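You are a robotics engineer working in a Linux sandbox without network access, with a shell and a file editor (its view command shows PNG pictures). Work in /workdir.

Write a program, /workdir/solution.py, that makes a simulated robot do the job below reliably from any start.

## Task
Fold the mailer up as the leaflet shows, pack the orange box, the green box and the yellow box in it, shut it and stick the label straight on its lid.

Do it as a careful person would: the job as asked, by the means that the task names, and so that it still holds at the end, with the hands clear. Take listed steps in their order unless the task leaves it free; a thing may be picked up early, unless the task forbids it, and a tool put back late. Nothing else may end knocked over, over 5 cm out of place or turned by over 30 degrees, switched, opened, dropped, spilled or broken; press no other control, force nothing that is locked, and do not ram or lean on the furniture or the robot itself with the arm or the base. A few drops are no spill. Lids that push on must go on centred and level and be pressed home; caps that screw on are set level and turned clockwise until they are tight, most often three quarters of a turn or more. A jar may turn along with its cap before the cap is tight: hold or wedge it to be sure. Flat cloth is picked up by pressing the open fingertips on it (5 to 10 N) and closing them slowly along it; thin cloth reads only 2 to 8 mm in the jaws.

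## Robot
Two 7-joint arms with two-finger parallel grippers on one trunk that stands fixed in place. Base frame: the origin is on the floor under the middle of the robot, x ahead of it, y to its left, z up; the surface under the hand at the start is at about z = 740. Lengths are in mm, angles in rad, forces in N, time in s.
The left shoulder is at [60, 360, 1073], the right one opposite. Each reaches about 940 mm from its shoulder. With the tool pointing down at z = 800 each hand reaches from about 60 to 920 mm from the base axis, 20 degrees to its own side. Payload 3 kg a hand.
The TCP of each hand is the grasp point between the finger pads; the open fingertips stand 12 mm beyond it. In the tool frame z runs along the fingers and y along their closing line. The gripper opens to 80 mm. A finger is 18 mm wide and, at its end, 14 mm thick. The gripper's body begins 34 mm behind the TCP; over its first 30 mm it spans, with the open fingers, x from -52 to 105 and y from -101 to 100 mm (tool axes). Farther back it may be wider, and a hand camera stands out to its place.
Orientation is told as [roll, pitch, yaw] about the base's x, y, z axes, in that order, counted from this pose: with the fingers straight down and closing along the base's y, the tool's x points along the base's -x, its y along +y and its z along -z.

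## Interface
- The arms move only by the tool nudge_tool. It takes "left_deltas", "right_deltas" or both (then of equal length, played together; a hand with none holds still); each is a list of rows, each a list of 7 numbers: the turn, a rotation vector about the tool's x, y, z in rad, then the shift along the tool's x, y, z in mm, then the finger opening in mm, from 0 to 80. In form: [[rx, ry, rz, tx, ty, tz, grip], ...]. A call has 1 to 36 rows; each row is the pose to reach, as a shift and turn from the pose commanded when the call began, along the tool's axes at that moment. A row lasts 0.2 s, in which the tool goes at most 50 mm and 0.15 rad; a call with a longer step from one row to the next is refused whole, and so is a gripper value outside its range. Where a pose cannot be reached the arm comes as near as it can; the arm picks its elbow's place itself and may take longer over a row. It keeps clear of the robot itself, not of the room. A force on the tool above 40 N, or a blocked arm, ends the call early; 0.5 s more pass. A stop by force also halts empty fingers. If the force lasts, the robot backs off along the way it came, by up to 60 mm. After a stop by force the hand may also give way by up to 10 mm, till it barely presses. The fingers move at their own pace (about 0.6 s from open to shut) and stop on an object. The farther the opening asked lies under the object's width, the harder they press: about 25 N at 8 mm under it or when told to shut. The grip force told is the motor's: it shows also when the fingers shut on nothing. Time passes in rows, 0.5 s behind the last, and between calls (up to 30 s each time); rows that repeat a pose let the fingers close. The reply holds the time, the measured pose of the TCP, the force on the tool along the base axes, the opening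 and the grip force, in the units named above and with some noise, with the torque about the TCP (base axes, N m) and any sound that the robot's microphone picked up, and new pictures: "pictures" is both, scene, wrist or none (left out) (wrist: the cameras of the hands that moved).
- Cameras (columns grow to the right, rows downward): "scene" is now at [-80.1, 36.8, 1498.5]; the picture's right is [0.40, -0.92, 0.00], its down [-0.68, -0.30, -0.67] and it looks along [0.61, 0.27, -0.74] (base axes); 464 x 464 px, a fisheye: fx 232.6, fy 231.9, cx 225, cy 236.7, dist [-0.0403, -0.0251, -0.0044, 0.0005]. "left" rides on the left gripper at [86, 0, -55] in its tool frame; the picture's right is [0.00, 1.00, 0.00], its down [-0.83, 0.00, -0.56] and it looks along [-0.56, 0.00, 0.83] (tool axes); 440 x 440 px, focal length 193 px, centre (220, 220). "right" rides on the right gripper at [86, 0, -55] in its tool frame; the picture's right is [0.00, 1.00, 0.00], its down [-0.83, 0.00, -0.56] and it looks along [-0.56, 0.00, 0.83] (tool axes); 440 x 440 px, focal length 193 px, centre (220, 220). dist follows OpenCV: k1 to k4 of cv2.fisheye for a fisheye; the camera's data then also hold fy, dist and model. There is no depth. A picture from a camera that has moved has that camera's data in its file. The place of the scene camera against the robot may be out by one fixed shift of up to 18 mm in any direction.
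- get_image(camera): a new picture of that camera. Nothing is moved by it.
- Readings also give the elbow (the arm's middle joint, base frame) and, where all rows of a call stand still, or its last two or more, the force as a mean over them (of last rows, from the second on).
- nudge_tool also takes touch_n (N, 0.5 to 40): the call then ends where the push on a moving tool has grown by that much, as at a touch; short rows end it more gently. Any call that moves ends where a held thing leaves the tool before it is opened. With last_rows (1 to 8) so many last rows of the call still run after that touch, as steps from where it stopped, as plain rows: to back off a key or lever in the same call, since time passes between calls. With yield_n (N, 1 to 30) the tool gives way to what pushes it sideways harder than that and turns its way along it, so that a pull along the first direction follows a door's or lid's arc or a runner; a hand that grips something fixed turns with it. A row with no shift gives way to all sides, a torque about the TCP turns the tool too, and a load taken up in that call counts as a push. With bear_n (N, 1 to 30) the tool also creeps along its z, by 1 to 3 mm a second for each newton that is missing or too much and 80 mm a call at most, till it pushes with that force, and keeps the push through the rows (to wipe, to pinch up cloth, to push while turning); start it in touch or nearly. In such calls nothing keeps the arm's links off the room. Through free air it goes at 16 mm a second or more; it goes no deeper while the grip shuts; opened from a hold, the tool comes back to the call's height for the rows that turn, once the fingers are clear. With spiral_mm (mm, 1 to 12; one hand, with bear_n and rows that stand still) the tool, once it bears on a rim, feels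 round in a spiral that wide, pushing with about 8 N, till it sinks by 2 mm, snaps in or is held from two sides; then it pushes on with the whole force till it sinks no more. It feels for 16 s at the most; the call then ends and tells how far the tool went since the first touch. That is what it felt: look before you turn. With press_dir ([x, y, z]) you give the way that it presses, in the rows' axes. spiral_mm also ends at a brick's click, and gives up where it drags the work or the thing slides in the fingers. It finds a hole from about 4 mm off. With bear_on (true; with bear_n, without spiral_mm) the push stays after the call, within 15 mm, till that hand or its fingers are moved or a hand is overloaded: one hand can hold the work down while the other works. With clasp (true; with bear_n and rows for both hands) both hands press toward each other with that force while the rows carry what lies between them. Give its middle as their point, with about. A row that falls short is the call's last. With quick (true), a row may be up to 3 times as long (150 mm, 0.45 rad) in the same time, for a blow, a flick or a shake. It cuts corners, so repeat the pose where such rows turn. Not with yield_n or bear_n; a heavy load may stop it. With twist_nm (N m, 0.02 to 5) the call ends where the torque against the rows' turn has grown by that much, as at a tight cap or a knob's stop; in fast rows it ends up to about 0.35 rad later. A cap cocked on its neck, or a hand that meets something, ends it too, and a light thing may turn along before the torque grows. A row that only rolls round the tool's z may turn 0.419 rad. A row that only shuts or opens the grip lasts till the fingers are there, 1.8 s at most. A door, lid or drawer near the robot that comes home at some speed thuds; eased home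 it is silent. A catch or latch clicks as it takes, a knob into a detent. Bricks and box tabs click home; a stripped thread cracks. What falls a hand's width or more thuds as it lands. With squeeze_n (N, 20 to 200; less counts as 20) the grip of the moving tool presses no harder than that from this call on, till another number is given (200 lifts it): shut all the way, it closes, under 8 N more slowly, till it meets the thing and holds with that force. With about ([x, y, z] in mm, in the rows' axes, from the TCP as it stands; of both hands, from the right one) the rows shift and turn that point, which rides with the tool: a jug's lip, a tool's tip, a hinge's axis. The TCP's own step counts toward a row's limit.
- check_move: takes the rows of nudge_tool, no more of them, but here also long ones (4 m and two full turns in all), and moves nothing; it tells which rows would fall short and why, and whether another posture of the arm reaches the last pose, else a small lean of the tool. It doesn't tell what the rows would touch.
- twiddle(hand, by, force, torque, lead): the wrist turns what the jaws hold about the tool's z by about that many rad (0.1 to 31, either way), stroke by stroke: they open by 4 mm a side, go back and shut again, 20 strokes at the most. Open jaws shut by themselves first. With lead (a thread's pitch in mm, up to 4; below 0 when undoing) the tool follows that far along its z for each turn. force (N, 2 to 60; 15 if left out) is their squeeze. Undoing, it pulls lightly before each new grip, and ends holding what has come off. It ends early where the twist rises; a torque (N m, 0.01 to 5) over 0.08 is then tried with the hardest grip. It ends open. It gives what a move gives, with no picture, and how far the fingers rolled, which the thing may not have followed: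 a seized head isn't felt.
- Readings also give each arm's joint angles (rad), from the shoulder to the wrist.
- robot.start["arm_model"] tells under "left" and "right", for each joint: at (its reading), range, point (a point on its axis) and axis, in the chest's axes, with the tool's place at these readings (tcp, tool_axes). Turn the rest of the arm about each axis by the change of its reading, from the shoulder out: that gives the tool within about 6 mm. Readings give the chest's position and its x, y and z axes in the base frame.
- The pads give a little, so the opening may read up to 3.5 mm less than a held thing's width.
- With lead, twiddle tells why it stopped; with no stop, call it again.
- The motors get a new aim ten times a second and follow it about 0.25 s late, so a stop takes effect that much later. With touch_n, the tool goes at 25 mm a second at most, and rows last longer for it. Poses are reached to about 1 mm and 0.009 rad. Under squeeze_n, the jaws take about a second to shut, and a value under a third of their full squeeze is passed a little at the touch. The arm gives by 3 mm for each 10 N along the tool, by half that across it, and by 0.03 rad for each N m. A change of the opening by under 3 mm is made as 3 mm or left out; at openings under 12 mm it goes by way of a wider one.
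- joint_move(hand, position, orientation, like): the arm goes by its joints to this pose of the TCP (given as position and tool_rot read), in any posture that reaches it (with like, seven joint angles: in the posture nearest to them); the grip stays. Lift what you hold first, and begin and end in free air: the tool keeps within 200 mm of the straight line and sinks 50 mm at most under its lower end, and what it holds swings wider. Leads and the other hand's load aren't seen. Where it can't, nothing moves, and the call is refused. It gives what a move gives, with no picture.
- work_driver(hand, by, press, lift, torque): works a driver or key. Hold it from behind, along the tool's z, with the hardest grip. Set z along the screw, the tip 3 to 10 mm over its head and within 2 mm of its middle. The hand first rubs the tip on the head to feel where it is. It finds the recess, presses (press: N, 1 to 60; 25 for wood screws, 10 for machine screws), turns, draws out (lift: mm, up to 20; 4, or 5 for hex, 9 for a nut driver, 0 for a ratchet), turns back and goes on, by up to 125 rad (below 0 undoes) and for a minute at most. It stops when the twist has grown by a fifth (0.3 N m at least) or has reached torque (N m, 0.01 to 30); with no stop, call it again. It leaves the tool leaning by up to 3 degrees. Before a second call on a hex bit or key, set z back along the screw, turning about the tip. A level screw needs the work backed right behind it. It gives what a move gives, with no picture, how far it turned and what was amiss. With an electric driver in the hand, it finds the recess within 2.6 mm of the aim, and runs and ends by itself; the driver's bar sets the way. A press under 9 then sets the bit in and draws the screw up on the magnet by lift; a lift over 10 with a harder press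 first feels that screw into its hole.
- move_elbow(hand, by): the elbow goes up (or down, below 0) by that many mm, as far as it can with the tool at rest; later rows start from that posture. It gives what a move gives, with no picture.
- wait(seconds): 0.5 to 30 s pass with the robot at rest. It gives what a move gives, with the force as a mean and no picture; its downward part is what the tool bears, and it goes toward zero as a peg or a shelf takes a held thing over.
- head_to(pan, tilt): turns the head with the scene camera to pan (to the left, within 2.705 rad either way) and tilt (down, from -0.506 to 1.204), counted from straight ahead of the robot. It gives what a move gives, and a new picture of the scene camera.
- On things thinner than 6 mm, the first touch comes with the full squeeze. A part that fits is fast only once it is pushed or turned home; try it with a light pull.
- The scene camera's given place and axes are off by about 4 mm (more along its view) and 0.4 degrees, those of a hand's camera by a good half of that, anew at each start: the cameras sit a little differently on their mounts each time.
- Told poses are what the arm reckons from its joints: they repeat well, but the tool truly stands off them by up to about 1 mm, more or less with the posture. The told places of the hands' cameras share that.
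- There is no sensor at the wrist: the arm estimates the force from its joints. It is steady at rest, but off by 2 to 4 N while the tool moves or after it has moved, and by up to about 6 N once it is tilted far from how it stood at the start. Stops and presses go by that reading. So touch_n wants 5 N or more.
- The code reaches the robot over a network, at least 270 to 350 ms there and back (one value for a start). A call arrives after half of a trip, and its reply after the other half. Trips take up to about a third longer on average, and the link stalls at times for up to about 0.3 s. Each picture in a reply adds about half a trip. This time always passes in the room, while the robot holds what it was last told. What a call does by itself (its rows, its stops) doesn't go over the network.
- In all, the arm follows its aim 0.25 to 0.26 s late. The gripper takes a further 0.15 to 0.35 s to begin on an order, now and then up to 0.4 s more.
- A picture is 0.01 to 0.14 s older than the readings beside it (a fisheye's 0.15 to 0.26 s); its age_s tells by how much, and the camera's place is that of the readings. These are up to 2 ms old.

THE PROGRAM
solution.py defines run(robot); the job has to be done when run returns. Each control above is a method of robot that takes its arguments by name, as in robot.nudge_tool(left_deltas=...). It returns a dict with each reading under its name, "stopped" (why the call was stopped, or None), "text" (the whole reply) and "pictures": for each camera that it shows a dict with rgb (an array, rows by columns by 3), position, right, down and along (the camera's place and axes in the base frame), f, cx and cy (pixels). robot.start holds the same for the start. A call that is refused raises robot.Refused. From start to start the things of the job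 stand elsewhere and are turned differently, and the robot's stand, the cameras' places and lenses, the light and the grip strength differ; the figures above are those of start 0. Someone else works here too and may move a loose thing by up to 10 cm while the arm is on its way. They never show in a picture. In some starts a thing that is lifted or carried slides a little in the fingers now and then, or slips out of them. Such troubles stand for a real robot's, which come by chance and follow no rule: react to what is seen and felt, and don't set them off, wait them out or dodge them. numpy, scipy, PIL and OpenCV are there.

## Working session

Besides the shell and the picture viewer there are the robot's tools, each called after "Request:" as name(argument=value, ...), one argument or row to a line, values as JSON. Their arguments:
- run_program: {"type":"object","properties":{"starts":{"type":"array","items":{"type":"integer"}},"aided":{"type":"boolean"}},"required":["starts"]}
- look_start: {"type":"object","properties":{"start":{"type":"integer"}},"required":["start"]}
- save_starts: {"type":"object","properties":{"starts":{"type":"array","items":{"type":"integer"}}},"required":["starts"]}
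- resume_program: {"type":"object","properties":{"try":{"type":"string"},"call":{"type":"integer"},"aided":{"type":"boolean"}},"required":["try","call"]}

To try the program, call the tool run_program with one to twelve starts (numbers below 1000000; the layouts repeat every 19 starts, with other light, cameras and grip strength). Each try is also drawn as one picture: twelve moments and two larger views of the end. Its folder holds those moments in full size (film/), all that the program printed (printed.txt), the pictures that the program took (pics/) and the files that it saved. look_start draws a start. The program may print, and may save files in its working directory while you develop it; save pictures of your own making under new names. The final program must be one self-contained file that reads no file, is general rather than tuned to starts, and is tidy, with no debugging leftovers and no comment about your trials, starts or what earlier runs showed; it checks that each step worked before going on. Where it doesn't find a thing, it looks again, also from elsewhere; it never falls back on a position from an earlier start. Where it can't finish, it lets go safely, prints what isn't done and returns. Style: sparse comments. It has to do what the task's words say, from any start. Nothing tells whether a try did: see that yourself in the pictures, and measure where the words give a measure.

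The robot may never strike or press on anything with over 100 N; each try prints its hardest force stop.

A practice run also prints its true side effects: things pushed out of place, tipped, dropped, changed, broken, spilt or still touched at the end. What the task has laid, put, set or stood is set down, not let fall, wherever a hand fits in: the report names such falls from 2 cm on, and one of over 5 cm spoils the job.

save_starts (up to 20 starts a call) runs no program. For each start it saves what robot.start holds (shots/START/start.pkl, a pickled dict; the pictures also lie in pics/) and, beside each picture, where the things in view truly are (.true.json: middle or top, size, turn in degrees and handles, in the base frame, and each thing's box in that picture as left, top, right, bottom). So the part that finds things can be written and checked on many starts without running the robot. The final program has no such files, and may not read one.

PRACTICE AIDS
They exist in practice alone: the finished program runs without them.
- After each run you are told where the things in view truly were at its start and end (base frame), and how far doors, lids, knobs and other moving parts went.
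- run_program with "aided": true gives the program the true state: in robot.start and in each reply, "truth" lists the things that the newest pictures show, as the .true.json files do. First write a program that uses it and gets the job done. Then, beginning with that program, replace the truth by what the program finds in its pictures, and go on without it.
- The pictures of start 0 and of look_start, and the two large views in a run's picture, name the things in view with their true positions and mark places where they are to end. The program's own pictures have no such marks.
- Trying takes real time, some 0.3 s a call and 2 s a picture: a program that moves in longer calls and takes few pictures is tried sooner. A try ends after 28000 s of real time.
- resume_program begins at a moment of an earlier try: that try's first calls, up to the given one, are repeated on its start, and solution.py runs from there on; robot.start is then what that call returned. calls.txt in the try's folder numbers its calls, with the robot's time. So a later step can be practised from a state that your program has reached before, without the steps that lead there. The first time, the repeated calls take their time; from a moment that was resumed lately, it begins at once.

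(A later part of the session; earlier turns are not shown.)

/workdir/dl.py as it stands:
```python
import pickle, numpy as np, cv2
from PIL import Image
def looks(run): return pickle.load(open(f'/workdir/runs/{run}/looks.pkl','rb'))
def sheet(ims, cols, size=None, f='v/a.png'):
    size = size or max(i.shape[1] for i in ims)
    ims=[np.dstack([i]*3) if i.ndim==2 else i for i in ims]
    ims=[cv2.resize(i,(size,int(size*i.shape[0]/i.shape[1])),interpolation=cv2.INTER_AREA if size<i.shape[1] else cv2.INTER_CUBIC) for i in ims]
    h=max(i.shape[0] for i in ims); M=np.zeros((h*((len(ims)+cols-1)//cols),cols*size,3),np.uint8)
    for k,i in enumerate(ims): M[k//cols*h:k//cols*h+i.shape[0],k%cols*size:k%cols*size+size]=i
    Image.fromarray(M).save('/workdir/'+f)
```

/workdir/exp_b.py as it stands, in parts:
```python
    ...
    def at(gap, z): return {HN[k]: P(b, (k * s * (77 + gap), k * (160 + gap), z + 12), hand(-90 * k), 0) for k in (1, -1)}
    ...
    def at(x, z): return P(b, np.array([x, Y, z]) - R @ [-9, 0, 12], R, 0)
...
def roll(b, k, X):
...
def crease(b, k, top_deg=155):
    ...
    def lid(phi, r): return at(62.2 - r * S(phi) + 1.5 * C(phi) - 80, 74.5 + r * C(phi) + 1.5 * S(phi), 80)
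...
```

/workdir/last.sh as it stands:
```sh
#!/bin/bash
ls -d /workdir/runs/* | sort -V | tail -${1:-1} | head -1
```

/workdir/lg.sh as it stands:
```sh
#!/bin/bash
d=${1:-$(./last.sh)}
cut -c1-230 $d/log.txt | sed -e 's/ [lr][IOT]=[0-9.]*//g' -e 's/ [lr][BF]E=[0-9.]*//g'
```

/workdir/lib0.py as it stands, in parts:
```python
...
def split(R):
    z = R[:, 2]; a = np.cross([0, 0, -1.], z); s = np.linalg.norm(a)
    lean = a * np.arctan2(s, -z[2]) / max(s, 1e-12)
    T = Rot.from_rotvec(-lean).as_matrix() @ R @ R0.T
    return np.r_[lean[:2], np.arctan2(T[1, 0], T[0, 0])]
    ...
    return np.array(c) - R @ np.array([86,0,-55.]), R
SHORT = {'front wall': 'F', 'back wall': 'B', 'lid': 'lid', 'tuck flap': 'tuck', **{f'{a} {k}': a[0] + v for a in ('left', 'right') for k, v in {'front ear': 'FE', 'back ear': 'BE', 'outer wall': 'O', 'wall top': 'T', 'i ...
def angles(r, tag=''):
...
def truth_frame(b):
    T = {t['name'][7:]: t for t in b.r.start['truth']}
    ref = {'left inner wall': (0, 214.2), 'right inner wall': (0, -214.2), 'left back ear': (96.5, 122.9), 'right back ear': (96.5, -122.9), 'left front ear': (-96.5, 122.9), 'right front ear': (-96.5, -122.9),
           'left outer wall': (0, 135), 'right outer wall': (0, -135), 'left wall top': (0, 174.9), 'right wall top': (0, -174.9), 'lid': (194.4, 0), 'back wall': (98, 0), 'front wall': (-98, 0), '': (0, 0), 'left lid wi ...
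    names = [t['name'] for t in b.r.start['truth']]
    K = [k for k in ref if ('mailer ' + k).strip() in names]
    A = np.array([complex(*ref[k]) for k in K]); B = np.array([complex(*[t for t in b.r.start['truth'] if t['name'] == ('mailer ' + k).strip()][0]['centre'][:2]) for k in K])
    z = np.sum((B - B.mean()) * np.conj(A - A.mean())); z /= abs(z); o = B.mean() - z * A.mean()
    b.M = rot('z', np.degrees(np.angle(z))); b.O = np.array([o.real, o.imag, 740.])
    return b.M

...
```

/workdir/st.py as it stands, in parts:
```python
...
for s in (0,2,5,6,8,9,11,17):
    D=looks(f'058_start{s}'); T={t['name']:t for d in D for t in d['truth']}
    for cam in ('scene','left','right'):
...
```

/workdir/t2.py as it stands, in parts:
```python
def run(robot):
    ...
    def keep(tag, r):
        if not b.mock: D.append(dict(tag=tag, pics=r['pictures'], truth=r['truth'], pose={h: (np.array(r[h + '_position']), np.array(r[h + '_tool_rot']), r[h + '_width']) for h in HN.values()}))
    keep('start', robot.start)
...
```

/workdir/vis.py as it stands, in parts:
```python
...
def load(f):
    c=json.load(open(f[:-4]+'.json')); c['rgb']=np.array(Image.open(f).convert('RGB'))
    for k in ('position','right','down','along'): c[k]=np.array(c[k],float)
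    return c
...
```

View /workdir/v/a.png

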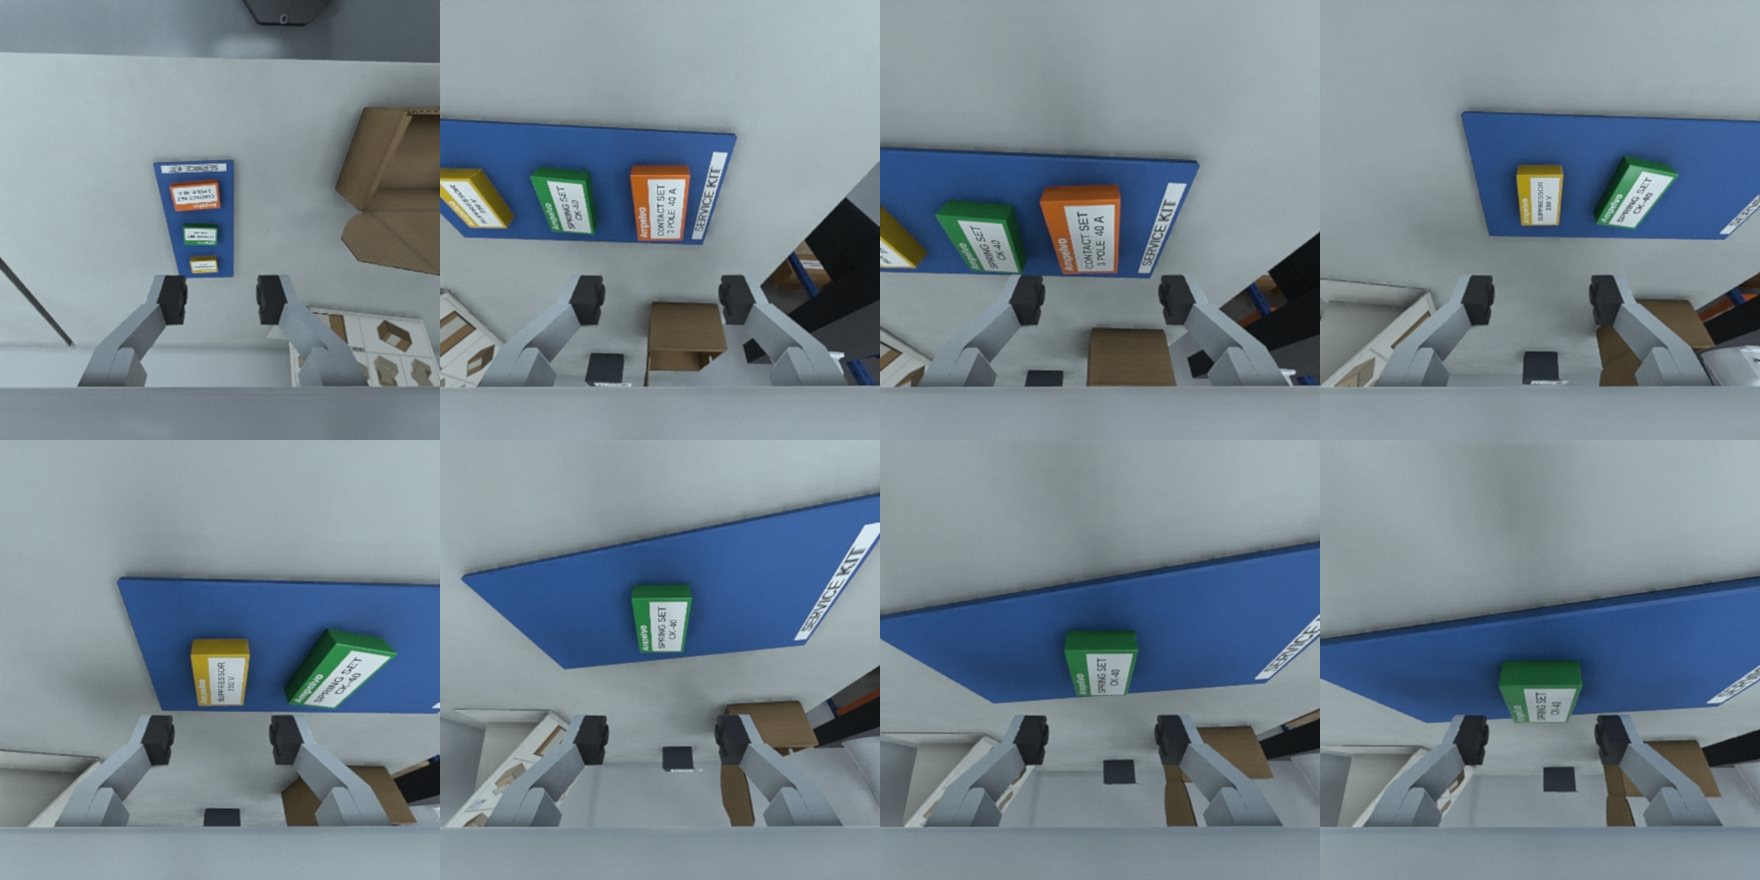

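```bash
cd /workdir && mkdir -p src && cat > src/a_geom.py <<'E'
"""Fold a mailer, pack three boxes in it, shut it and stick the label on its lid.

Lengths are in mm and angles in degrees. The mailer's own frame has its origin on the
table under the middle of the floor panel, x toward the lid and y to the left.
A side is 1 for left and -1 for right.
"""
import cv2
import numpy as np
from scipy.spatial.transform import Rotation

TABLE = 740.0
UP = np.array([0.0, 0.0, 1.0])
HANDS = {1: 'left', -1: 'right'}
DOWN = np.diag([-1.0, 1.0, -1.0])


class Trouble(Exception):
    """A step did not go as it should."""


def sin(angle):
    return np.sin(np.radians(angle))


def cos(angle):
    return np.cos(np.radians(angle))


def heading(angle):
    return np.array([cos(angle), sin(angle), 0.0])


def turn(axis, angle):
    x, y, z = axis
    cross = np.array([[0, -z, y], [z, 0, -x], [-y, x, 0]])
    return np.eye(3) + sin(angle) * cross + (1 - cos(angle)) * cross @ cross


def place(points, pose):
    """Points of a thing's own frame in the base frame."""
    return np.asarray(points, float) @ turn(UP, pose['yaw']).T + [pose['x'], pose['y'], pose['z']]


def local(points, pose):
    return (np.asarray(points, float) - [pose['x'], pose['y'], pose['z']]) @ turn(UP, pose['yaw'])


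def block(xs, ys, zs):
    return np.array([(x, y, z) for x in xs for y in ys for z in zs], float)


def patch(x0, x1, y0, y1, z=0.0, gap=10):
    """A level rectangle as evenly spread points."""
    xs, ys = (np.linspace(a, b, int((b - a) / gap) + 2) for a, b in ((x0, x1), (y0, y1)))
    return block(xs, ys, [z])


def ring(half_x, half_y, z=0.0, gap=10):
    points = patch(-half_x, half_x, -half_y, half_y, z, gap)
    return points[np.isclose(abs(points[:, :2]), [half_x, half_y]).any(1)]


# ---- The mailer ----

def mirrored(half):
    return half + [(x, -y) for x, y in half[::-1]]


def die_cut():
    """Each panel of the flat blank: its parent, a point and the axis of its crease, and its outline."""
    ear = [(63.5, 95), (132, 95), (130, 126), (117, 151), (66, 151), (63.5, 148)]
    wing = [(138, 87.5), (143, 105), (155, 123), (170, 137), (187, 150), (224, 150), (246, 87.5)]
    panels = {
        'floor': (None, None, None, mirrored([(-61.5, 98.5), (61.5, 98.5)])),
        'front': ('floor', (-61.5, 0), (0, 1), mirrored([(-134.5, 95), (-61.5, 95)])),
        'back': ('floor', (61.5, 0), (0, -1), mirrored([(61.5, 95), (134.5, 95)])),
        'lid': ('back', (134.5, 0), (0, -1), mirrored([(134.5, 87.5), (254, 87.5)])),
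        'tuck': ('lid', (254, 0), (0, -1), mirrored([(254, 81.5), (302, 81.5), (315, 76), (320, 64)]))}
    for side in HANDS:
        for name, parent, outline in (
                ('front ear', 'front', [(-x, y) for x, y in ear]),
                ('back ear', 'back', ear),
                ('wing', 'lid', wing),
                ('outer', 'floor', [(-62.3, 98.5), (62.3, 98.5), (62.3, 171.4), (-62.3, 171.4)]),
                ('top', ('outer', side), [(-58.5, 171.4), (58.5, 171.4), (58.5, 178.2), (-58.5, 178.2)]),
                ('inner', ('top', side), [(-58.3, 178.2), (58.3, 178.2), (55, 248), (-55, 248)])):
            outline = [(x, side * y) for x, y in outline]
            panels[name, side] = (parent, (0, outline[0][1]), (side, 0), outline)
    return panels


PANELS = die_cut()
SLABS = {name: np.array([(x, y, z) for z in (0, 3) for x, y in panel[3]]) for name, panel in PANELS.items()}


def mailer_bodies(state):
    """The corners of each panel, for a state that holds the pose and the angle of each crease."""
    frames = {'floor': (turn(UP, state['yaw']), place((0, 0, 0), state))}
    for name, (parent, point, axis, _) in PANELS.items():
        if parent:
            axes, origin = frames[parent]
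            hinge, fold = np.array([*point, 1.5]), turn((*axis, 0), state[name])
            frames[name] = axes @ fold, origin + axes @ (hinge - fold @ hinge)
    return [SLABS[name] @ axes.T + origin for name, (axes, origin) in frames.items()]


def surface(bodies, gap=12):
    """Points spread over slabs."""
    points = []
    for body in bodies:
        face = body[len(body) // 2:]
        for a, b in zip(face, np.roll(face, 1, 0)):
            for rim in np.linspace(a, b, int(np.linalg.norm(a - b) / gap) + 1, endpoint=False):
                points += [rim, (rim + face.mean(0)) / 2]
    return np.array(points)
E
cat > src/b_pics.py <<'E'


# ---- Pictures ----

# Hue and saturation ranges in the plane of log(red / green) and log(blue / green).
COLOURS = {'brown': (-80, -30, 0.17, 1.1), 'blue': (105, 160, 0.25, 9), 'orange': (-62, -15, 0.55, 9),
           'yellow': (-100, -70, 0.6, 9), 'green': (-185, -125, 0.4, 9)}


class Camera:
    """What is learnt about a camera: its white, and how far it sits off its told place."""

    def __init__(self, name, picture):
        self.name = name
        rgb = cv2.blur(picture['rgb'], (3, 3)).reshape(-1, 3) + 1.0
        rgb = rgb[(rgb[:, 1] > 80) & (rgb.max(1) < 252)]
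        counts, edges, _ = np.histogram2d(*np.log(rgb[:, ::2] / rgb[:, 1:2]).T, 60, [(-0.3, 0.3)] * 2)
        peak = np.unravel_index(cv2.GaussianBlur(counts, (0, 0), 1.5).argmax(), counts.shape)
        red, blue = np.exp(edges[list(peak)] + 0.005)
        self.white = np.float32([red, 1, blue])
        self.fix = np.zeros(7)  # shift, turn, and by how many pixels things look too fat


class View:
    def __init__(self, camera, picture, opening=None):
        self.camera, self.picture = camera, picture
        self.centre = np.array(picture['position'], float)
        self.axes = np.array([picture[key] for key in ('right', 'down', 'along')], float)
        self.rgb = (picture['rgb'] / camera.white).astype(np.float32) + 1
        smooth = cv2.GaussianBlur(self.rgb, (0, 0), 0.7)
        red, blue = np.log(smooth[..., ::2] / smooth[..., 1:2]).transpose(2, 0, 1)
        hue, strength = np.degrees(np.arctan2(blue, red)), np.hypot(red, blue)
        self.maps = {name: np.float32((hue > a) & (hue < b) & (strength > c) & (strength < d) & (smooth.max(2) > 25))
                     for name, (a, b, c, d) in COLOURS.items()}
        self.maps['warm'] = np.clip((self.rgb[..., 0] - self.rgb[..., 2]) / (self.rgb[..., 0] + 10), -0.05, 0.4) / 0.35
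        self.maps['light'] = np.log(self.rgb.mean(2))
        self.clear = np.ones(hue.shape, np.float32)
        if opening is not None:
            self.hide_hand(opening)

    def hide_hand(self, opening):
        axes = np.array([(0, 1, 0), (-0.828, 0, -0.561), (-0.561, 0, 0.828)])
        parts = [block((-19, 19), (-150, 150), (-31, -32))]
        for inner in (opening / 2 - 2, -opening / 2 + 2):
            outer = inner + np.sign(inner or 1) * np.array([19, 32])
            parts.append(np.vstack([block((-11, 11), (inner, outer[0]), [14]), block((-12, 12), (inner, outer[1]), [-32])]))
        for part in parts:
            seen = (part - (86, 0, -55)) @ axes.T
            paint(self.clear, seen[:, :2] / seen[:, 2:] * self.picture['f'] + (self.picture['cx'], self.picture['cy']), 0)
        self.clear[-50:] = 0

    def project(self, points):
        picture, fix = self.picture, self.camera.fix
        seen = (points - self.centre) @ self.axes.T - fix[:3]
        x, y, z = np.moveaxis(seen - np.cross(np.radians(fix[3:6]), seen), -1, 0)
        if picture.get('model') == 'fisheye':
            radius = np.hypot(x, y) + 1e-9
            angle = np.arctan2(radius, z)
            scale = angle * np.polyval([*picture['dist'][::-1], 1], angle ** 2) / radius
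        else:
            scale = 1 / np.maximum(z, 10)
        return np.stack([picture['cx'] + picture['f'] * x * scale,
                         picture['cy'] + picture.get('fy', picture['f']) * y * scale], -1)

    def cover(self, bodies):
        """The mask of convex bodies."""
        mask = np.zeros(self.clear.shape, np.float32)
        for pixels in np.split(self.project(np.vstack(bodies)), np.cumsum([len(b) for b in bodies[:-1]], dtype=int)):
            paint(mask, pixels, 1)
        return mask


def paint(image, pixels, value):
    hull = cv2.convexHull(np.int32(np.round((pixels - 0.5) * 16)))
    cv2.fillConvexPoly(image, hull, value, shift=4)


def sample(image, pixels):
    grid = np.float32(pixels - 0.5).reshape(len(pixels), -1, 2)
    return cv2.remap(image, grid, None, cv2.INTER_LINEAR).reshape(pixels.shape[:-1])


def from_above(views, key, grid):
    """The mean of one map over the views, at a grid of points."""
    total, count = 0, 0
    for view in views:
        pixels = view.project(grid)
        clear = sample(view.clear, pixels)
        total, count = total + clear * sample(view.maps[key], pixels), count + clear
    return np.float32(total / np.maximum(count, 0.9))


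def match(views, pattern, centre, span, yaws, cell):
    """Where a pattern of (map, weight, points) fits best on the table: the pose and its score."""
    reach = int(max(np.hypot(*points[:, :2].T).max() for _, _, points in pattern) / cell) + 2
    xs, ys = (middle + cell * np.arange(-(half // cell) - reach, half // cell + reach + 1)
              for middle, half in zip(centre, span))
    layers = []
    for key, weight, points in pattern:
        for z in np.unique(points[:, 2]):
            seen = from_above(views, key, np.stack(np.meshgrid(xs, ys, TABLE + z, indexing='ij'), -1)[:, :, 0])
            layers.append((seen, weight / len(points), points[points[:, 2] == z]))
    best = None, -np.inf
    for yaw in yaws:
        scores = 0
        for seen, weight, points in layers:
            kernel = np.zeros((2 * reach + 1,) * 2, np.float32)
            np.add.at(kernel, tuple(np.round(points @ turn(UP, -yaw) / cell + reach).astype(int).T[:2]), weight)
            scores = scores + cv2.matchTemplate(seen, kernel, cv2.TM_CCORR)
        i, j = np.unravel_index(scores.argmax(), scores.shape)
        if scores[i, j] > best[1]:
            best = dict(x=xs[i + reach], y=ys[j + reach], z=TABLE, yaw=float(yaw)), scores[i, j]
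    return best


def contour(view, bodies):
    """Points along the silhouette, as mixes of the bodies' corners, and their outward normals."""
    pixels = view.project(np.vstack(bodies))
    mixes, normals, first = [], [], 0
    for body in bodies:
        hull = first + cv2.convexHull(np.float32(pixels[first:first + len(body)]), returnPoints=False).ravel()
        first += len(body)
        for i, j in zip(hull, np.roll(hull, -1)):
            along = pixels[j] - pixels[i]
            length = np.linalg.norm(along)
            count = min(int(length / 3), 100)
            for share in (np.arange(count) + 0.5) / max(count, 1):
                mix = np.zeros(len(pixels))
                mix[i], mix[j] = 1 - share, share
                mixes.append(mix)
                normals.append((along[1] / length, -along[0] / length))
    return np.reshape(mixes, (-1, len(pixels))), np.reshape(normals, (-1, 2))


def edges(view, key, bodies, reach):
    """Where one map falls off near the silhouette: the mixes, the normals and the pixels found."""
    mixes, normals = contour(view, bodies)
    if not len(mixes):
        return mixes, normals, normals
    pixels = view.project(mixes @ np.vstack(bodies))
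    steps = np.arange(-reach - 1.5, reach + 1.6, 0.5)
    probes = pixels[:, None] + steps[:, None] * normals[:, None]
    profile = sample(cv2.GaussianBlur(view.maps[key], (0, 0), 0.8), probes)
    fall = profile[:, :-4] - profile[:, 4:]
    peak = (fall * (1 - 0.3 * (steps[2:-2] / reach) ** 2))[:, 1:-1].argmax(1) + 1
    before, top, after = (fall[np.arange(len(fall)), peak + i] for i in (-1, 0, 1))
    offset = steps[peak + 2] + 0.25 * np.clip((before - after) / np.minimum(before + after - 2 * top, -1e-6), -2, 2)
    good = (top > 0.3) & (sample(view.clear, probes).min(1) > 0.99)
    good &= sample(view.cover(bodies), probes[:, steps > 1.9]).max(1) < 0.5
    return mixes[good], normals[good], (pixels + offset[:, None] * normals)[good]


def fit(views, key, shape, state, doubts, reaches=(8, 5, 3, 2, 2), calibrate=False):
    """Fits the silhouette of shape(state) to the views; doubts gives the free values and their spreads."""
    cameras = list({view.camera: None for view in views}) if calibrate else []
    names, state = list(doubts), dict(state)
    values = np.concatenate([[state[name] for name in names]] + [camera.fix for camera in cameras])
    prior, spread = values.copy(), list(doubts.values())
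    for camera in cameras:
        spread += [10, 10, 10, 0.4, 0.4, 0.4, 0.5] if camera.name == 'scene' else [2, 2, 2.5, 0.25, 0.25, 0.25, 0.5]
    spread = np.array(spread, float)

    def adopt(values):
        state.update(zip(names, values))
        for camera, fix in zip(cameras, np.reshape(values[len(names):], (-1, 7))):
            camera.fix = fix.copy()
        return shape(state)

    def misses(values):
        corners = np.vstack(adopt(values))
        return np.concatenate([((view.project(mixes @ corners) - found) * normals).sum(1) + view.camera.fix[6]
                               for view, (mixes, normals, found) in zip(views, seen)])

    for reach in reaches:
        seen = [edges(view, key, adopt(values), reach) for view in views]
        miss = misses(values)
        slopes = np.array([(misses(values + step) - miss) * 100 for step in np.diag(spread / 100)]).T
        move = np.zeros(len(values))
        for _ in range(4):
            weights = 0.5 / (1 + ((miss + slopes @ move) / (0.3 * reach)) ** 2) ** 2
            weighted = slopes.T * weights
            move = -np.linalg.solve(weighted @ slopes + np.eye(len(values)), weighted @ miss + (values - prior) / spread)
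        values = values + move * spread
    adopt(values)
    return state


def overlap(views, key, bodies):
    """How well the bodies and the colour near them cover each other, from 0 to 1."""
    both = either = 0
    for view in views:
        mask = view.cover(bodies)
        colour = view.maps[key] * view.clear * cv2.dilate(mask, np.ones((25, 25), np.uint8))
        both, either = both + (mask * colour).sum(), either + np.maximum(mask * view.clear, colour).sum()
    return both / max(either, 1)
E
cat > tv.py <<'E'
import sys,time
from dl import *
np.set_printoptions(precision=2,suppress=True,linewidth=200)
import glob
for f in sorted(glob.glob('src/[a-c]_*.py')): exec(open(f).read())
def truth_pose(D):
    ref = {'left inner wall': (0, 214.2), 'right inner wall': (0, -214.2), 'left back ear': (96.5, 122.9), 'right back ear': (96.5, -122.9), 'left front ear': (-96.5, 122.9), 'right front ear': (-96.5, -122.9),
           'left outer wall': (0, 135), 'right outer wall': (0, -135), 'left wall top': (0, 174.9), 'right wall top': (0, -174.9), 'lid': (194.4, 0), 'back wall': (98, 0), 'front wall': (-98, 0), '': (0, 0), 'left lid wing': (194.5, 114.6), 'right lid wing': (194.5, -114.6)}
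    T={t['name']:t for d in D for t in d['truth']}
    K=[k for k in ref if ('mailer '+k).strip() in T]
    A = np.array([complex(*ref[k]) for k in K]); B = np.array([complex(*T[('mailer '+k).strip()]['centre'][:2]) for k in K])
    z = np.sum((B - B.mean()) * np.conj(A - A.mean())); z /= abs(z); o = B.mean() - z * A.mean()
    return np.array([o.real,o.imag,np.degrees(np.angle(z))]),T
def mkviews(D):
    cams={}; V=[]
    for d in D:
        V.append([])
        for n,p in d['pics'].items():
            if n not in cams: cams[n]=Camera(n,p)
            V[-1].append(View(cams[n],p,None if n=='scene' else d['pose'][n][2]))
    return cams,V
def xyz(s): return np.array([s['x'],s['y'],s['yaw']])
def draw(v,bodies,key='warm',S=2):
    im=cv2.resize(v.picture['rgb'],None,fx=S,fy=S,interpolation=cv2.INTER_CUBIC); im=(im*(0.6+0.4*cv2.resize(v.clear,None,fx=S,fy=S))[...,None]).astype(np.uint8)
    m,n,f=edges(v,key,bodies,2)
    if len(m):
        p=v.project(m@np.vstack(bodies))
        for a,b in zip(p,f): cv2.circle(im,tuple(np.int32(a*S)),1,(0,255,0) if np.linalg.norm(a-b)<0.8 else (255,0,0),-1)
    return im
E
cat > t_a.py <<'E'
from tv import *
flat={n:0. for n in PANELS if n!='floor'}
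B=mailer_bodies(dict(flat,x=0,y=0,z=0,yaw=0)); P=surface(B); 
for s in (0,2,5,6,8,9,11,17):
    D=looks(f'058_start{s}'); tp,T=truth_pose(D); cams,V=mkviews(D); t=time.time()
    pose,sc=match(V[1],[('brown',1,P*[1,1,0]*0.95)],(550,0),(300,400),range(-90,91,6),8); t1=time.time()-t
    st=dict(flat,**pose); vs=V[2]+V[3]+V[4]
    st=fit(vs,'warm',mailer_bodies,st,dict(x=20,y=20,yaw=5),(12,8,5,4)); e0=xyz(st)-tp
    st=fit(vs,'warm',mailer_bodies,st,dict(x=20,y=20,yaw=5),(5,3,2,2,1.5),True)
    print(s,round(sc,2),xyz(pose)-tp,e0,xyz(st)-tp,round(overlap(vs,'brown',mailer_bodies(st)),3),round(t1,1),round(time.time()-t,1))
    for c in cams.values(): print('   ',c.name,c.fix)
    print('   single',*[xyz(fit(v,'warm',mailer_bodies,st,dict(x=20,y=20,yaw=5)))-tp for v in V[2:]])
    if s==5:
        sheet([draw(v,mailer_bodies(st)) for v in V[2][1:]],2)
        gx,gy=np.meshgrid(np.arange(-150,335,.4),np.arange(-20,265,.4)); ims=[]
        for v in vs:
            v.maps['w2']=v.maps['warm']
        acc=0;cnt=0
    gx,gy=np.meshgrid(np.arange(-150,335,1/3),np.arange(-20,265,1/3))
    for k in (1,-1):
        G=place(np.dstack([gx,k*gy,gx*0+2]),st); m=from_above([v for v in vs if v.camera.name==HANDS[k]],'warm',G)
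        ACC=globals().get('ACC',0)+m/16
im=np.dstack([np.uint8(np.clip(ACC,0,1)*200+30)]*3)
for n,p in PANELS.items(): cv2.polylines(im,[np.int32((np.array(p[3])+[150,20])*3*16)],True,(255,0,0),1,shift=4)
for x in range(-140,335,20): cv2.putText(im,str(x),((x+150)*3,12),0,.4,(0,255,255)); cv2.line(im,((x+150)*3,0),((x+150)*3,20),(0,255,255))
for y in range(0,265,20): cv2.putText(im,str(y),(0,(y+20)*3),0,.4,(0,255,255)); cv2.line(im,(0,(y+20)*3),(20,(y+20)*3),(0,255,255))
np.save('v/acc.npy',ACC); Image.fromarray(im).save('v/b.png')
E
python3 t_a.py
```

```text
0 0.98 [10.89 15.36 -1.42] [ 0.33 -0.61  0.07] [ 0.45 -0.4   0.08] 0.979 0.1 3.6
    scene [ 9.09  6.34  1.6  -0.11  0.18 -0.08 -0.24]
    right [-0.36 -0.15  2.84 -0.11  0.01 -0.01  0.33]
    left [ 0.56 -0.24 -1.51 -0.24  0.42 -0.17  0.25]
   single [ 0.47 -0.48  0.09] [ 0.28 -0.51  0.07] [ 0.68 -0.5   0.15]
2 0.98 [ -9.16 -10.92   0.79] [-1.28  1.99 -0.21] [-0.07  0.55 -0.15] 0.98 0.1 2.9
    scene [-4.89 -5.    9.84  0.24 -0.13 -0.1   0.02]
    right [-1.41 -2.3  -2.77  0.06 -0.02 -0.01  0.23]
    left [-1.62 -0.43  0.13 -0.29  0.11 -0.11  0.18]
   single [-0.04  0.62 -0.16] [-0.17  0.5  -0.15] [ 0.38  0.63 -0.1 ]
5 0.97 [ -8.4  -15.9    3.13] [ 1.19 -1.71 -0.05] [ 0.51 -0.16 -0.17] 0.98 0.1 3.1
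    scene [-2.24 -6.78  7.18  0.13 -0.01  0.16 -0.07]
    right [ 1.55 -1.92 -0.22 -0.31 -0.05  0.19  0.29]
    left [ 2.33 -0.01 -0.06 -0.03 -0.13  0.36  0.26]
   single [ 0.5  -0.06 -0.2 ] [ 0.07 -0.86 -0.02] [ 0.71  0.07 -0.2 ]
6 0.98 [18.81 -2.3  -2.44] [0.73 1.56 0.08] [-0.33  0.28  0.  ] 0.983 0.1 2.9
    scene [-5.19  3.08  9.05 -0.26  0.04 -0.25  0.03]
    right [ 2.72 -0.66  1.73 -0.29 -0.08  0.12  0.35]
    left [ 0.38 -0.69 -0.58 -0.2  -0.05  0.28  0.58]
   single [-0.34  0.15 -0.01] [-0.38  0.25  0.03] [-0.25  0.43 -0.02]
8 0.96 [16.26 -5.01 -0.54] [-0.17  0.7  -0.12] [-1.09  1.05 -0.03] 0.982 0.1 2.7
    scene [-1.41  9.55  0.04 -0.05 -0.05  0.28 -0.18]
    right [ 0.51 -2.65 -0.09 -0.14  0.13 -0.04  0.84]
    left [-1.8   0.46 -4.74 -0.24  0.04  0.21  0.38]
   single [-1.08  1.2  -0.  ] [-1.22  1.06 -0.07] [-0.92  1.02  0.01]
9 0.98 [10.88  6.79 -1.17] [-0.66 -1.21  0.01] [-0.45 -0.75 -0.03] 0.98 0.1 2.9
    scene [ 1.93  7.54 -2.37 -0.15  0.05 -0.16 -0.08]
    right [ 0.12  0.17 -2.63 -0.21  0.05  0.16  0.17]
    left [ 0.13  0.45  1.77 -0.2   0.03 -0.13  0.31]
   single [-0.38 -0.72 -0.02] [-0.74 -1.01 -0.  ] [-0.22 -0.62 -0.04]
11 0.98 [ 5.27 18.63  0.64] [-1.96  3.72 -0.06] [-1.38  0.76 -0.03] 0.979 0.1 3.0
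    scene [11.55  3.61  3.42 -0.06  0.29  0.29 -0.14]
    right [-2.02  0.59 -4.3  -0.11  0.06 -0.08  0.17]
    left [ 0.51  0.9   2.77 -0.43 -0.19  0.14  0.46]
   single [-1.42  0.74  0.02] [-1.29  0.74 -0.06] [-1.41  0.75 -0.05]
17 0.98 [17.81  2.16 -0.18] [ 0.28 -2.03 -0.34] [-0.31 -1.08 -0.15] 0.979 0.1 2.7
    scene [ 3.95 10.53 -9.07 -0.1   0.21 -0.13 -0.41]
    right [ 2.54  0.77 -1.89 -0.34 -0.06  0.19  0.35]
    left [-0.49  1.39  2.3  -0.22  0.07  0.16  0.32]
   single [-0.25 -1.04 -0.18] [-0.45 -1.11 -0.16] [-0.25 -1.09 -0.14]
```

View /workdir/v/b.png

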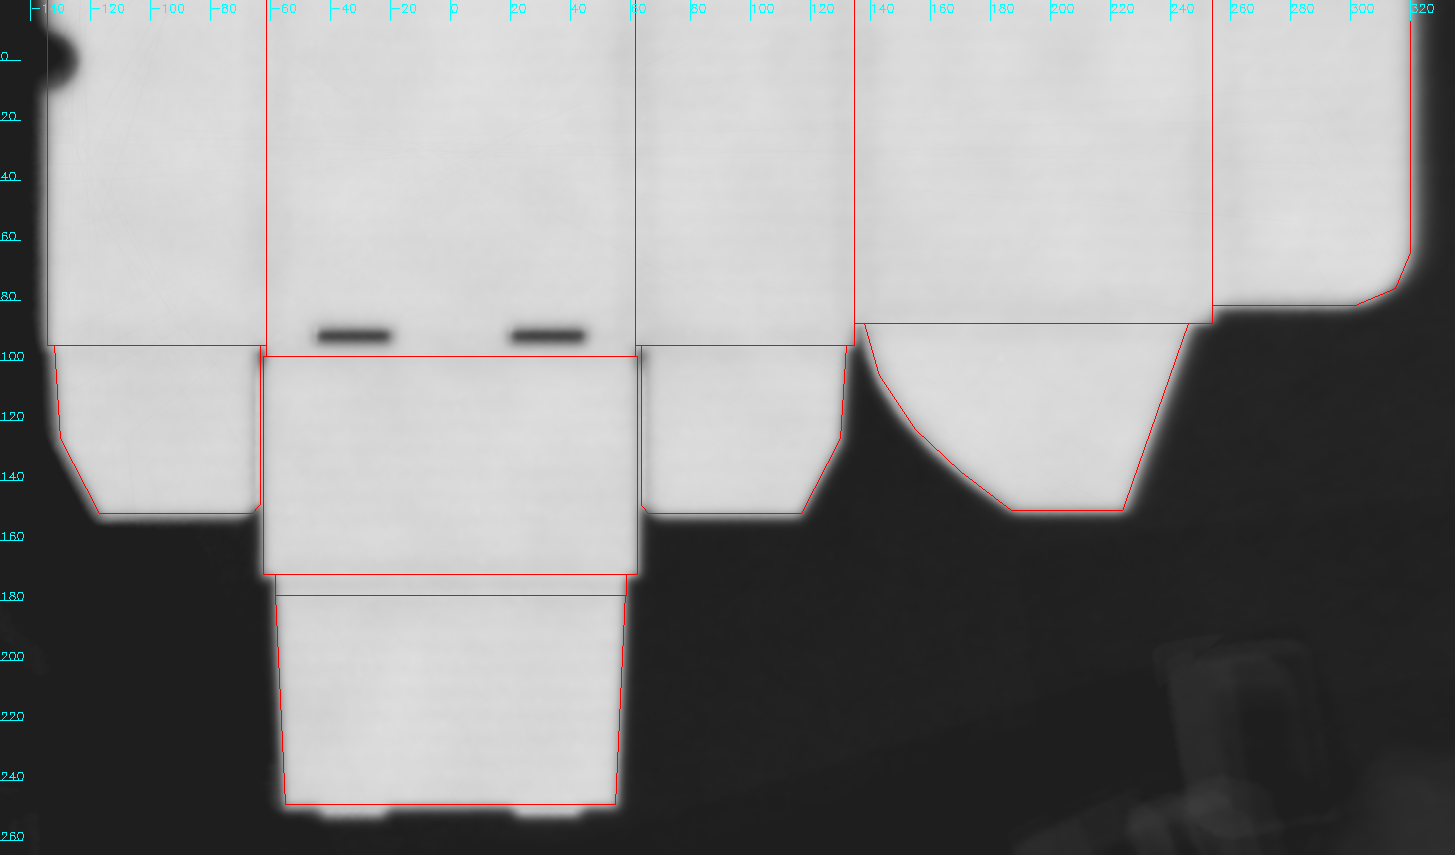

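```bash
cd /workdir && cat > t_b.py <<'E'
from tv import *
A=np.load('v/acc.npy')
for n,p in PANELS.items():
    if isinstance(n,tuple) and n[1]<0: continue
    Q=np.array(p[3]); c=Q.mean(0); out=[]
    for a,b in zip(Q,np.roll(Q,-1,0)):
        nn=np.array([b[1]-a[1],a[0]-b[0]]); nn/=np.linalg.norm(nn); nn*=np.sign(nn@(a-c)); o=[]
        for t in (.2,.8):
            q=a+t*(b-a); q[1]=abs(q[1]); s=np.arange(-5,5,.1); pr=sample(np.float32(A),((q+s[:,None]*nn)+[150,20])[None]*3+.5)[0]
            if pr[0]>.7 and pr[-1]<.2: o.append(round(float(s[np.argmax(pr<pr[0]/2)]),1))
        if o: out.append((tuple(a.tolist()),o))
    print(n,out)
for run,n,cols in (('052',173,[(215,178),(195,215),(120,178),(40,190)]),('052',183,[(220,205),(200,240),(345,200),(305,250)])):
    from vis import load
    c=load(f'runs/{run}_start0/pics/{n}_right.png'); cam=Camera('r',load('shots/0/pics/000_right.png')); v=View(cam,c)
    for u,w in cols:
        q=v.rgb[w-1:w+2,u-1:u+2].mean((0,1)); r,b=np.log(q[::2]/q[1]); print(q,round(np.degrees(np.arctan2(b,r))),round(np.hypot(r,b),2))
ims=[]
for s in (5,9,11):
    D=looks(f'058_start{s}'); cams,V=mkviews(D)
    for v in (V[3][0],V[3][1],V[3][2],V[4][1]):
        im=np.uint8(v.rgb.mean(2)/2)[...,None].repeat(3,2)
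        for k,c in dict(brown=(150,110,60),blue=(0,0,255),orange=(255,0,0),yellow=(255,255,0),green=(0,255,0)).items(): im[v.maps[k]>0]=c
        im[v.clear<1,0]=90; ims.append(im)
sheet(ims,4,440)
E
python3 t_b.py
```

```text
floor []
front [((-134.5, -95.0), [1.2, 1.2])]
back []
lid []
tuck [((254.0, 81.5), [1.3, 1.3]), ((302.0, 81.5), [1.1, 0.5]), ((315.0, 76.0), [0.6, 1.6])]
('front ear', 1) [((-132.0, 95.0), [1.5, 1.3]), ((-130.0, 126.0), [1.5, 1.0]), ((-117.0, 151.0), [2.0, 1.6])]
('back ear', 1) [((132.0, 95.0), [0.9, 0.8]), ((130.0, 126.0), [1.0, 0.7]), ((117.0, 151.0), [1.6, 1.5])]
('wing', 1) [((138.0, 87.5), [1.9]), ((143.0, 105.0), [2.1, 1.9]), ((155.0, 123.0), [1.6, 1.5]), ((170.0, 137.0), [1.4, 0.9]), ((187.0, 150.0), [1.1, 1.1]), ((224.0, 150.0), [1.9, 2.1])]
('outer', 1) [((62.3, 98.5), [1.0]), ((-62.3, 171.4), [0.8])]
('top', 1) [((58.5, 171.4), [1.7, 0.3]), ((-58.5, 178.2), [0.3, 1.7])]
('inner', 1) [((58.3, 178.2), [0.7, 1.0]), ((-55.0, 248.0), [0.9, 0.7])]
[195.88 126.56  84.88] -42 0.59
[124.87  72.78  58.33] -22 0.58
[ 42.61 110.33  61.9 ] -149 1.11
[123.06 100.78  23.54] -82 1.47
[114.83  93.78  25.49] -81 1.32
[174.47 154.56 115.87] -67 0.31
[36.2  95.22 56.27] -151 1.1
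[134.07 164.11 139.82] -142 0.26
```

View /workdir/v/a.png

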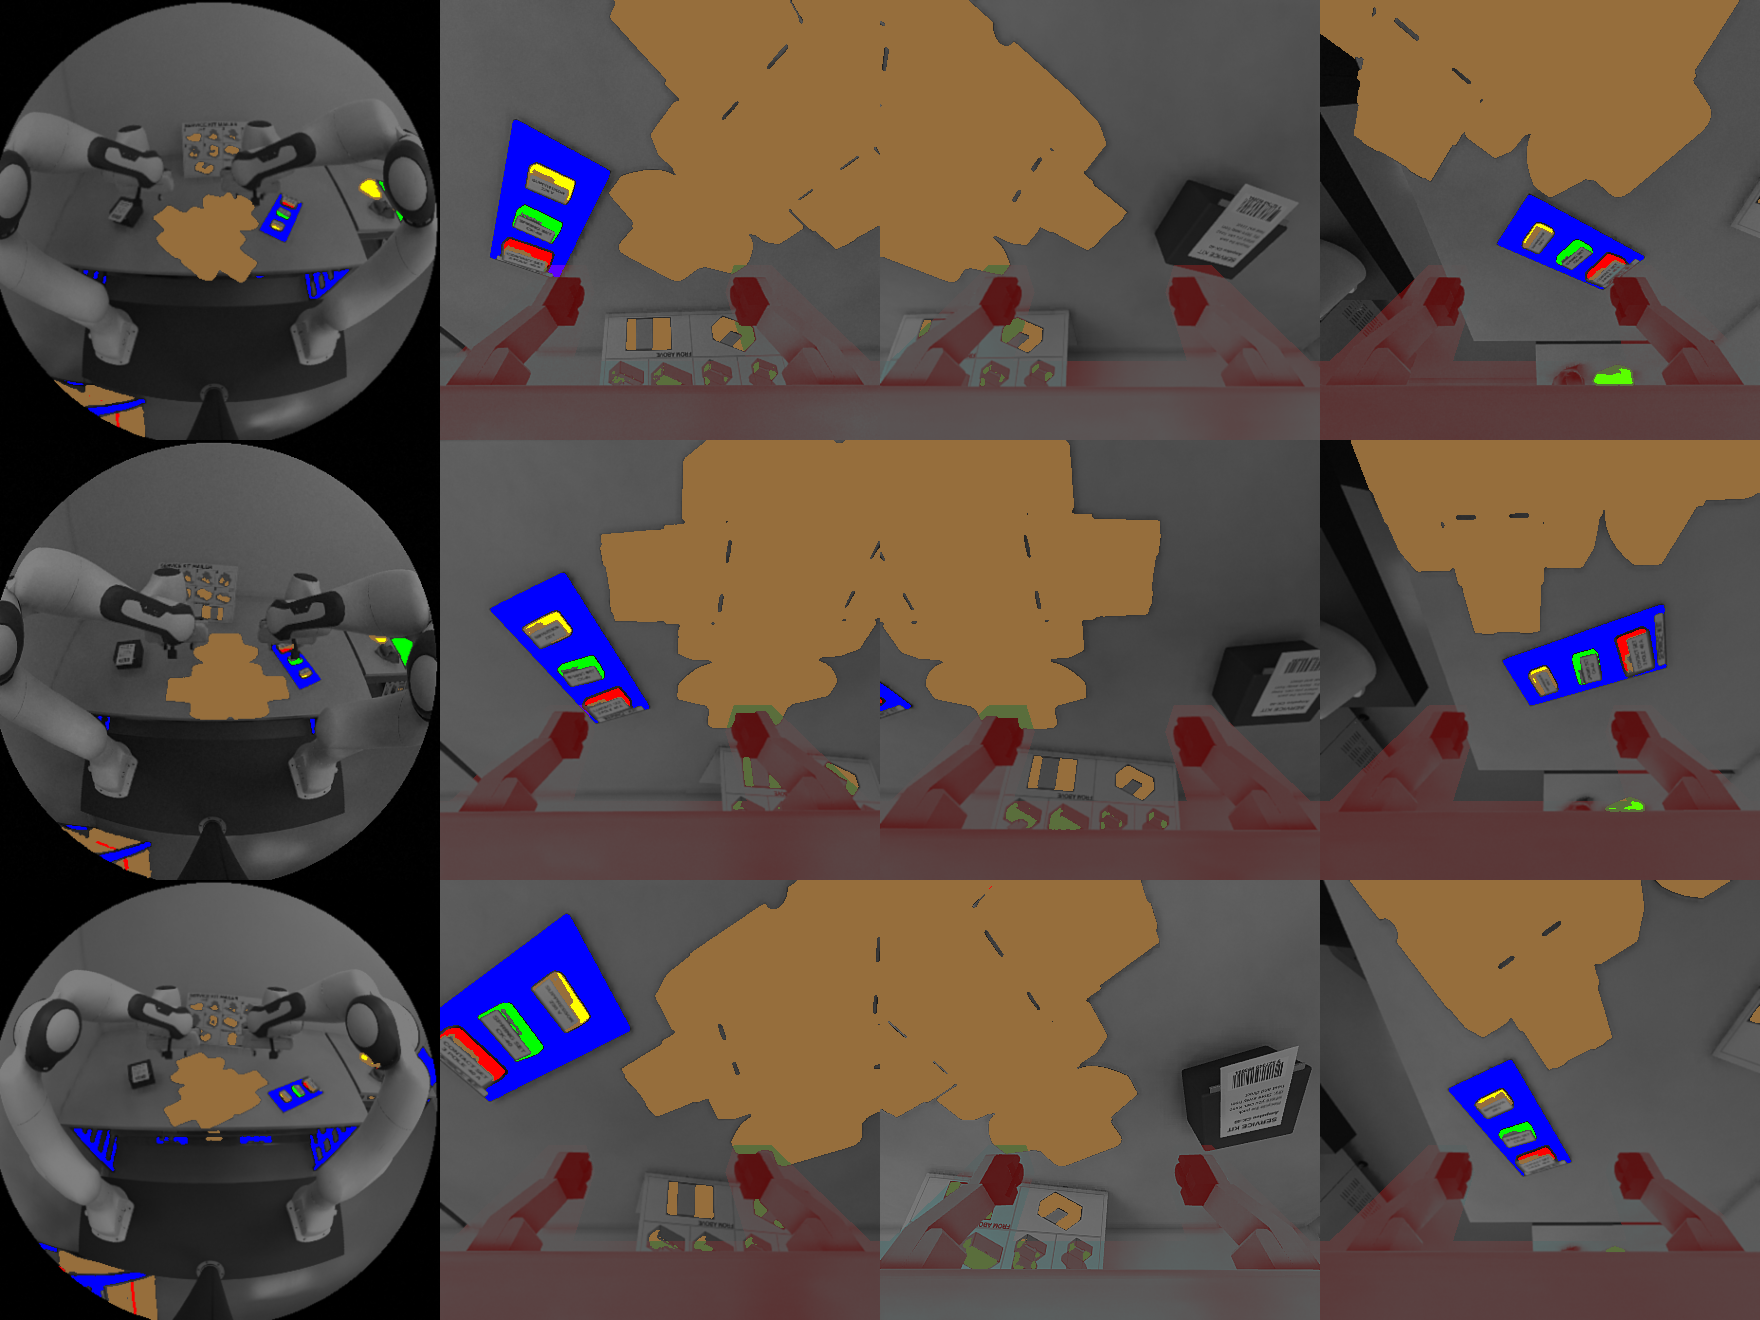

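```bash
cd /workdir && grep -h -o "w[0-9]* [a-zA-Z][a-zA-Z ]\{12,70\}" runs/0[45]*/log.txt | cut -d' ' -f2- | sort | uniq -c | sort -rn | head; grep -h "drop" runs/052_start0/log.txt; ./lg.sh runs/054_start0 | tail -32 | cut -c1-200; grep -h "left the tool" runs/*/log.txt | head -3 | cut -c1-500; python3 -c "
import pickle; s=pickle.load(open('shots/0/start.pkl','rb')); print(list(s)); print(s['arm_model']['left']['range'])"; tail -5 runs/054_start0/calls.txt | cut -c1-300
```

```text
      7 stopped in row 
orange box z 39.2 palm 28.0 drop 13.4 low 1.0
yellow box z 34.1 palm 29.5 drop 10.2 low 1.0
green box z 43.5 palm 43.5 drop 14.7 low 3.3
     F=89.5 M=([514.0, 67.0, 743.0], -88.0, 1) lW=46.4 lid=4.1 rW=89.9
t=540 l(54,86,148) e(0.0,1.0,0.4) F(3,3,-1) w60 r(-41,-106,88) e(1.9,-0.8,8.2) F(0,-1,24) w0  
     F=89.5 M=([514.0, 67.0, 743.0], -88.0, 1) lW=112.6 lid=2.4 rW=89.9 tuck=50.5
t=544 l(57,62,147) e(-0.4,0.3,0.3) F(2,4,-1) w22 r(-41,-105,88) e(2.0,0.0,8.0) F(2,2,22) w0  
     B=89.7 F=89.5 M=([514.0, 67.0, 742.0], -88.0, 0) lW=153.7 lid=-2.0 rW=89.8 tuck=50.3
t=554 l(54,232,148) e(0.0,-0.2,0.7) F(2,-1,-0) w60 r(-41,-105,88) e(2.2,0.3,8.0) F(2,2,21) w0  
     B=89.7 F=89.5 M=([514.0, 67.0, 741.0], -88.0, 0) lW=90.0 rW=89.8
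t=561 l(-0,250,301) e(-0.1,-0.0,0.6) F(0,-1,-0) w60 r(-41,-105,88) e(2.3,0.3,8.0) F(3,1,21) w0  
t=567 l(55,-0,245) e(-0.2,-0.3,0.7) F(2,0,2) w60 r(-41,-105,88) e(2.4,0.3,8.0) F(3,1,21) w0  
     B=89.6 F=89.5 M=([515.0, 67.0, 741.0], -88.0, 0) lW=90.0 lid=-2.7 rW=89.8 tuck=58.4
t=570 l(57,-0,228) e(-0.1,-0.2,0.7) F(2,-0,2) w61 r(-40,-105,88) e(2.5,0.3,8.0) F(3,1,21) w0  
     B=88.2 F=89.6 M=([515.0, 67.0, 741.0], -88.0, 0) lW=90.0 lid=-5.4 rW=89.8 tuck=78.3
t=572 l(56,0,207) e(-0.9,0.2,0.4) F(-0,-0,2) w61 r(-40,-105,88) e(2.5,0.3,8.0) F(3,1,21) w0  
     B=87.5 F=89.6 M=([515.0, 67.0, 741.0], -88.0, 0) lW=90.0 lid=-5.7 rW=89.8 tuck=96.9
t=574 l(40,-0,191) e(0.1,-0.1,1.2) F(0,1,3) w47 r(-40,-105,88) e(3.0,0.2,8.0) F(3,1,21) w0  
     B=89.0 F=89.6 M=([515.0, 67.0, 741.0], -88.0, 0) lW=90.0 lid=1.9 rW=89.8 tuck=109.6
t=578 l(-1,0,157) e(0.4,0.0,2.2) F(3,0,5) w51 r(-40,-105,88) e(3.1,0.1,8.0) F(4,1,21) w0  
     B=91.0 F=89.6 M=([515.0, 67.0, 741.0], -88.0, 0) lW=90.0 lid=27.3 rW=89.8 tuck=111.7
t=582 l(-13,-0,117) e(0.2,-0.5,2.4) F(0,-3,5) w68 r(-40,-105,88) e(3.2,0.0,8.0) F(4,1,21) w0  
     B=91.0 F=89.6 M=([515.0, 67.0, 741.0], -88.0, 0) lW=90.0 lid=51.9 rW=89.8 tuck=111.7
t=584 l(-14,-1,104) e(0.2,-0.7,3.7) F(-1,-1,11) w80 r(-40,-105,88) e(3.3,0.0,8.0) F(5,0,20) w0  
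     B=90.7 F=89.2 M=([515.0, 67.0, 741.0], -88.0, 0) lW=90.0 lid=62.8 rW=89.8 tuck=105.3
t=589 l(-71,-0,105) e(0.2,-0.4,0.2) F(3,1,3) w80 r(-40,-105,88) e(3.2,-0.1,7.8) F(4,0,19) w0  
     F=89.2 M=([505.0, 71.0, 741.0], -83.0, 0) lW=89.9 lid=77.4 rW=89.8 tuck=99.9
t=593 l(-78,0,85) e(-0.1,0.1,0.6) F(2,-1,3) w80 r(-40,-105,88) e(3.2,-0.1,7.8) F(4,-0,20) w0  
     F=89.2 M=([505.0, 71.0, 741.0], -83.0, 0) lW=89.9 lid=90.5 rW=89.8 tuck=89.2
t=596 l(-80,-0,212) e(0.1,-0.5,-0.4) F(2,0,-2) w80 r(-40,-106,87) e(3.0,-0.3,7.5) F(4,-1,20) w0  
     B=91.0 F=89.2 M=([505.0, 71.0, 741.0], -83.0, 0) lW=89.9 lid=90.5 rW=89.8 tuck=89.2
t=598 l(-80,0,211) e(0.4,0.0,-0.8) F(2,1,-0) w80 r(-43,-230,170) e(0.0,0.4,-0.1) F(5,2,-1) w0  
t=603 l(0,300,260) e(0.2,-0.1,0.3) F(1,-3,1) w80 r(-0,-301,260) e(-0.1,-0.7,0.5) F(-1,-0,0) w0  
frame [505.   71.3 740. ] 7.0
     M=([505.0, 71.0, 741.0], -83.0, 0) lW=89.9 rW=89.8
t=250 l(-5,96,45) e(0.0,0.0,0.0) F(3,0,-0) w14 r(3,-186,18) e(-0.2,-0.1,0.5) F(1,-2,2) w80 stopped in row 4 (left hand): the held thing left the tool; the comman 
t=310 l(-5,95,48) e(-0.4,0.3,-0.1) F(1,2,-1) w14 r(120,-139,84) e(0.0,0.0,0.0) F(4,2,-1) w0 stopped in row 4 (left hand): the held thing left the tool; the comman 
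t=372 l(-11,260,220) e(-1.3,-0.0,0.4) F(3,1,-2) w0 r(-26,-95,48) e(0.0,0.0,0.0) F(-0,0,0) w14 stopped in row 9 (right hand): the held thing left the tool; the comma 
['stopped', 'text', 'clock', 'left_position', 'left_tool_rot', 'left_ft_force', 'left_wrist_torque', 'left_width', 'left_grip_force', 'left_joint angles', 'left_elbow', 'right_position', 'right_tool_rot', 'right_ft_force', 'right_wrist_torque', 'right_width', 'right_grip_force', 'right_joint angles', 'right_elbow', 'chest position', 'chest axes', 'head pan, tilt', 'pictures', 'arm_model']
[[-2.86234, 2.86234], [-1.72788, 1.72788], [-2.86234, 2.86234], [0.10472, 3.03687], [-2.86234, 2.86234], [-0.57596, 3.12414], [-3.64774, 2.07694]]
188 592.7 s nudge_tool
189 596.0 s nudge_tool
190 598.2 s nudge_tool
191 602.9 s nudge_tool
192 603.3 s get_image
```

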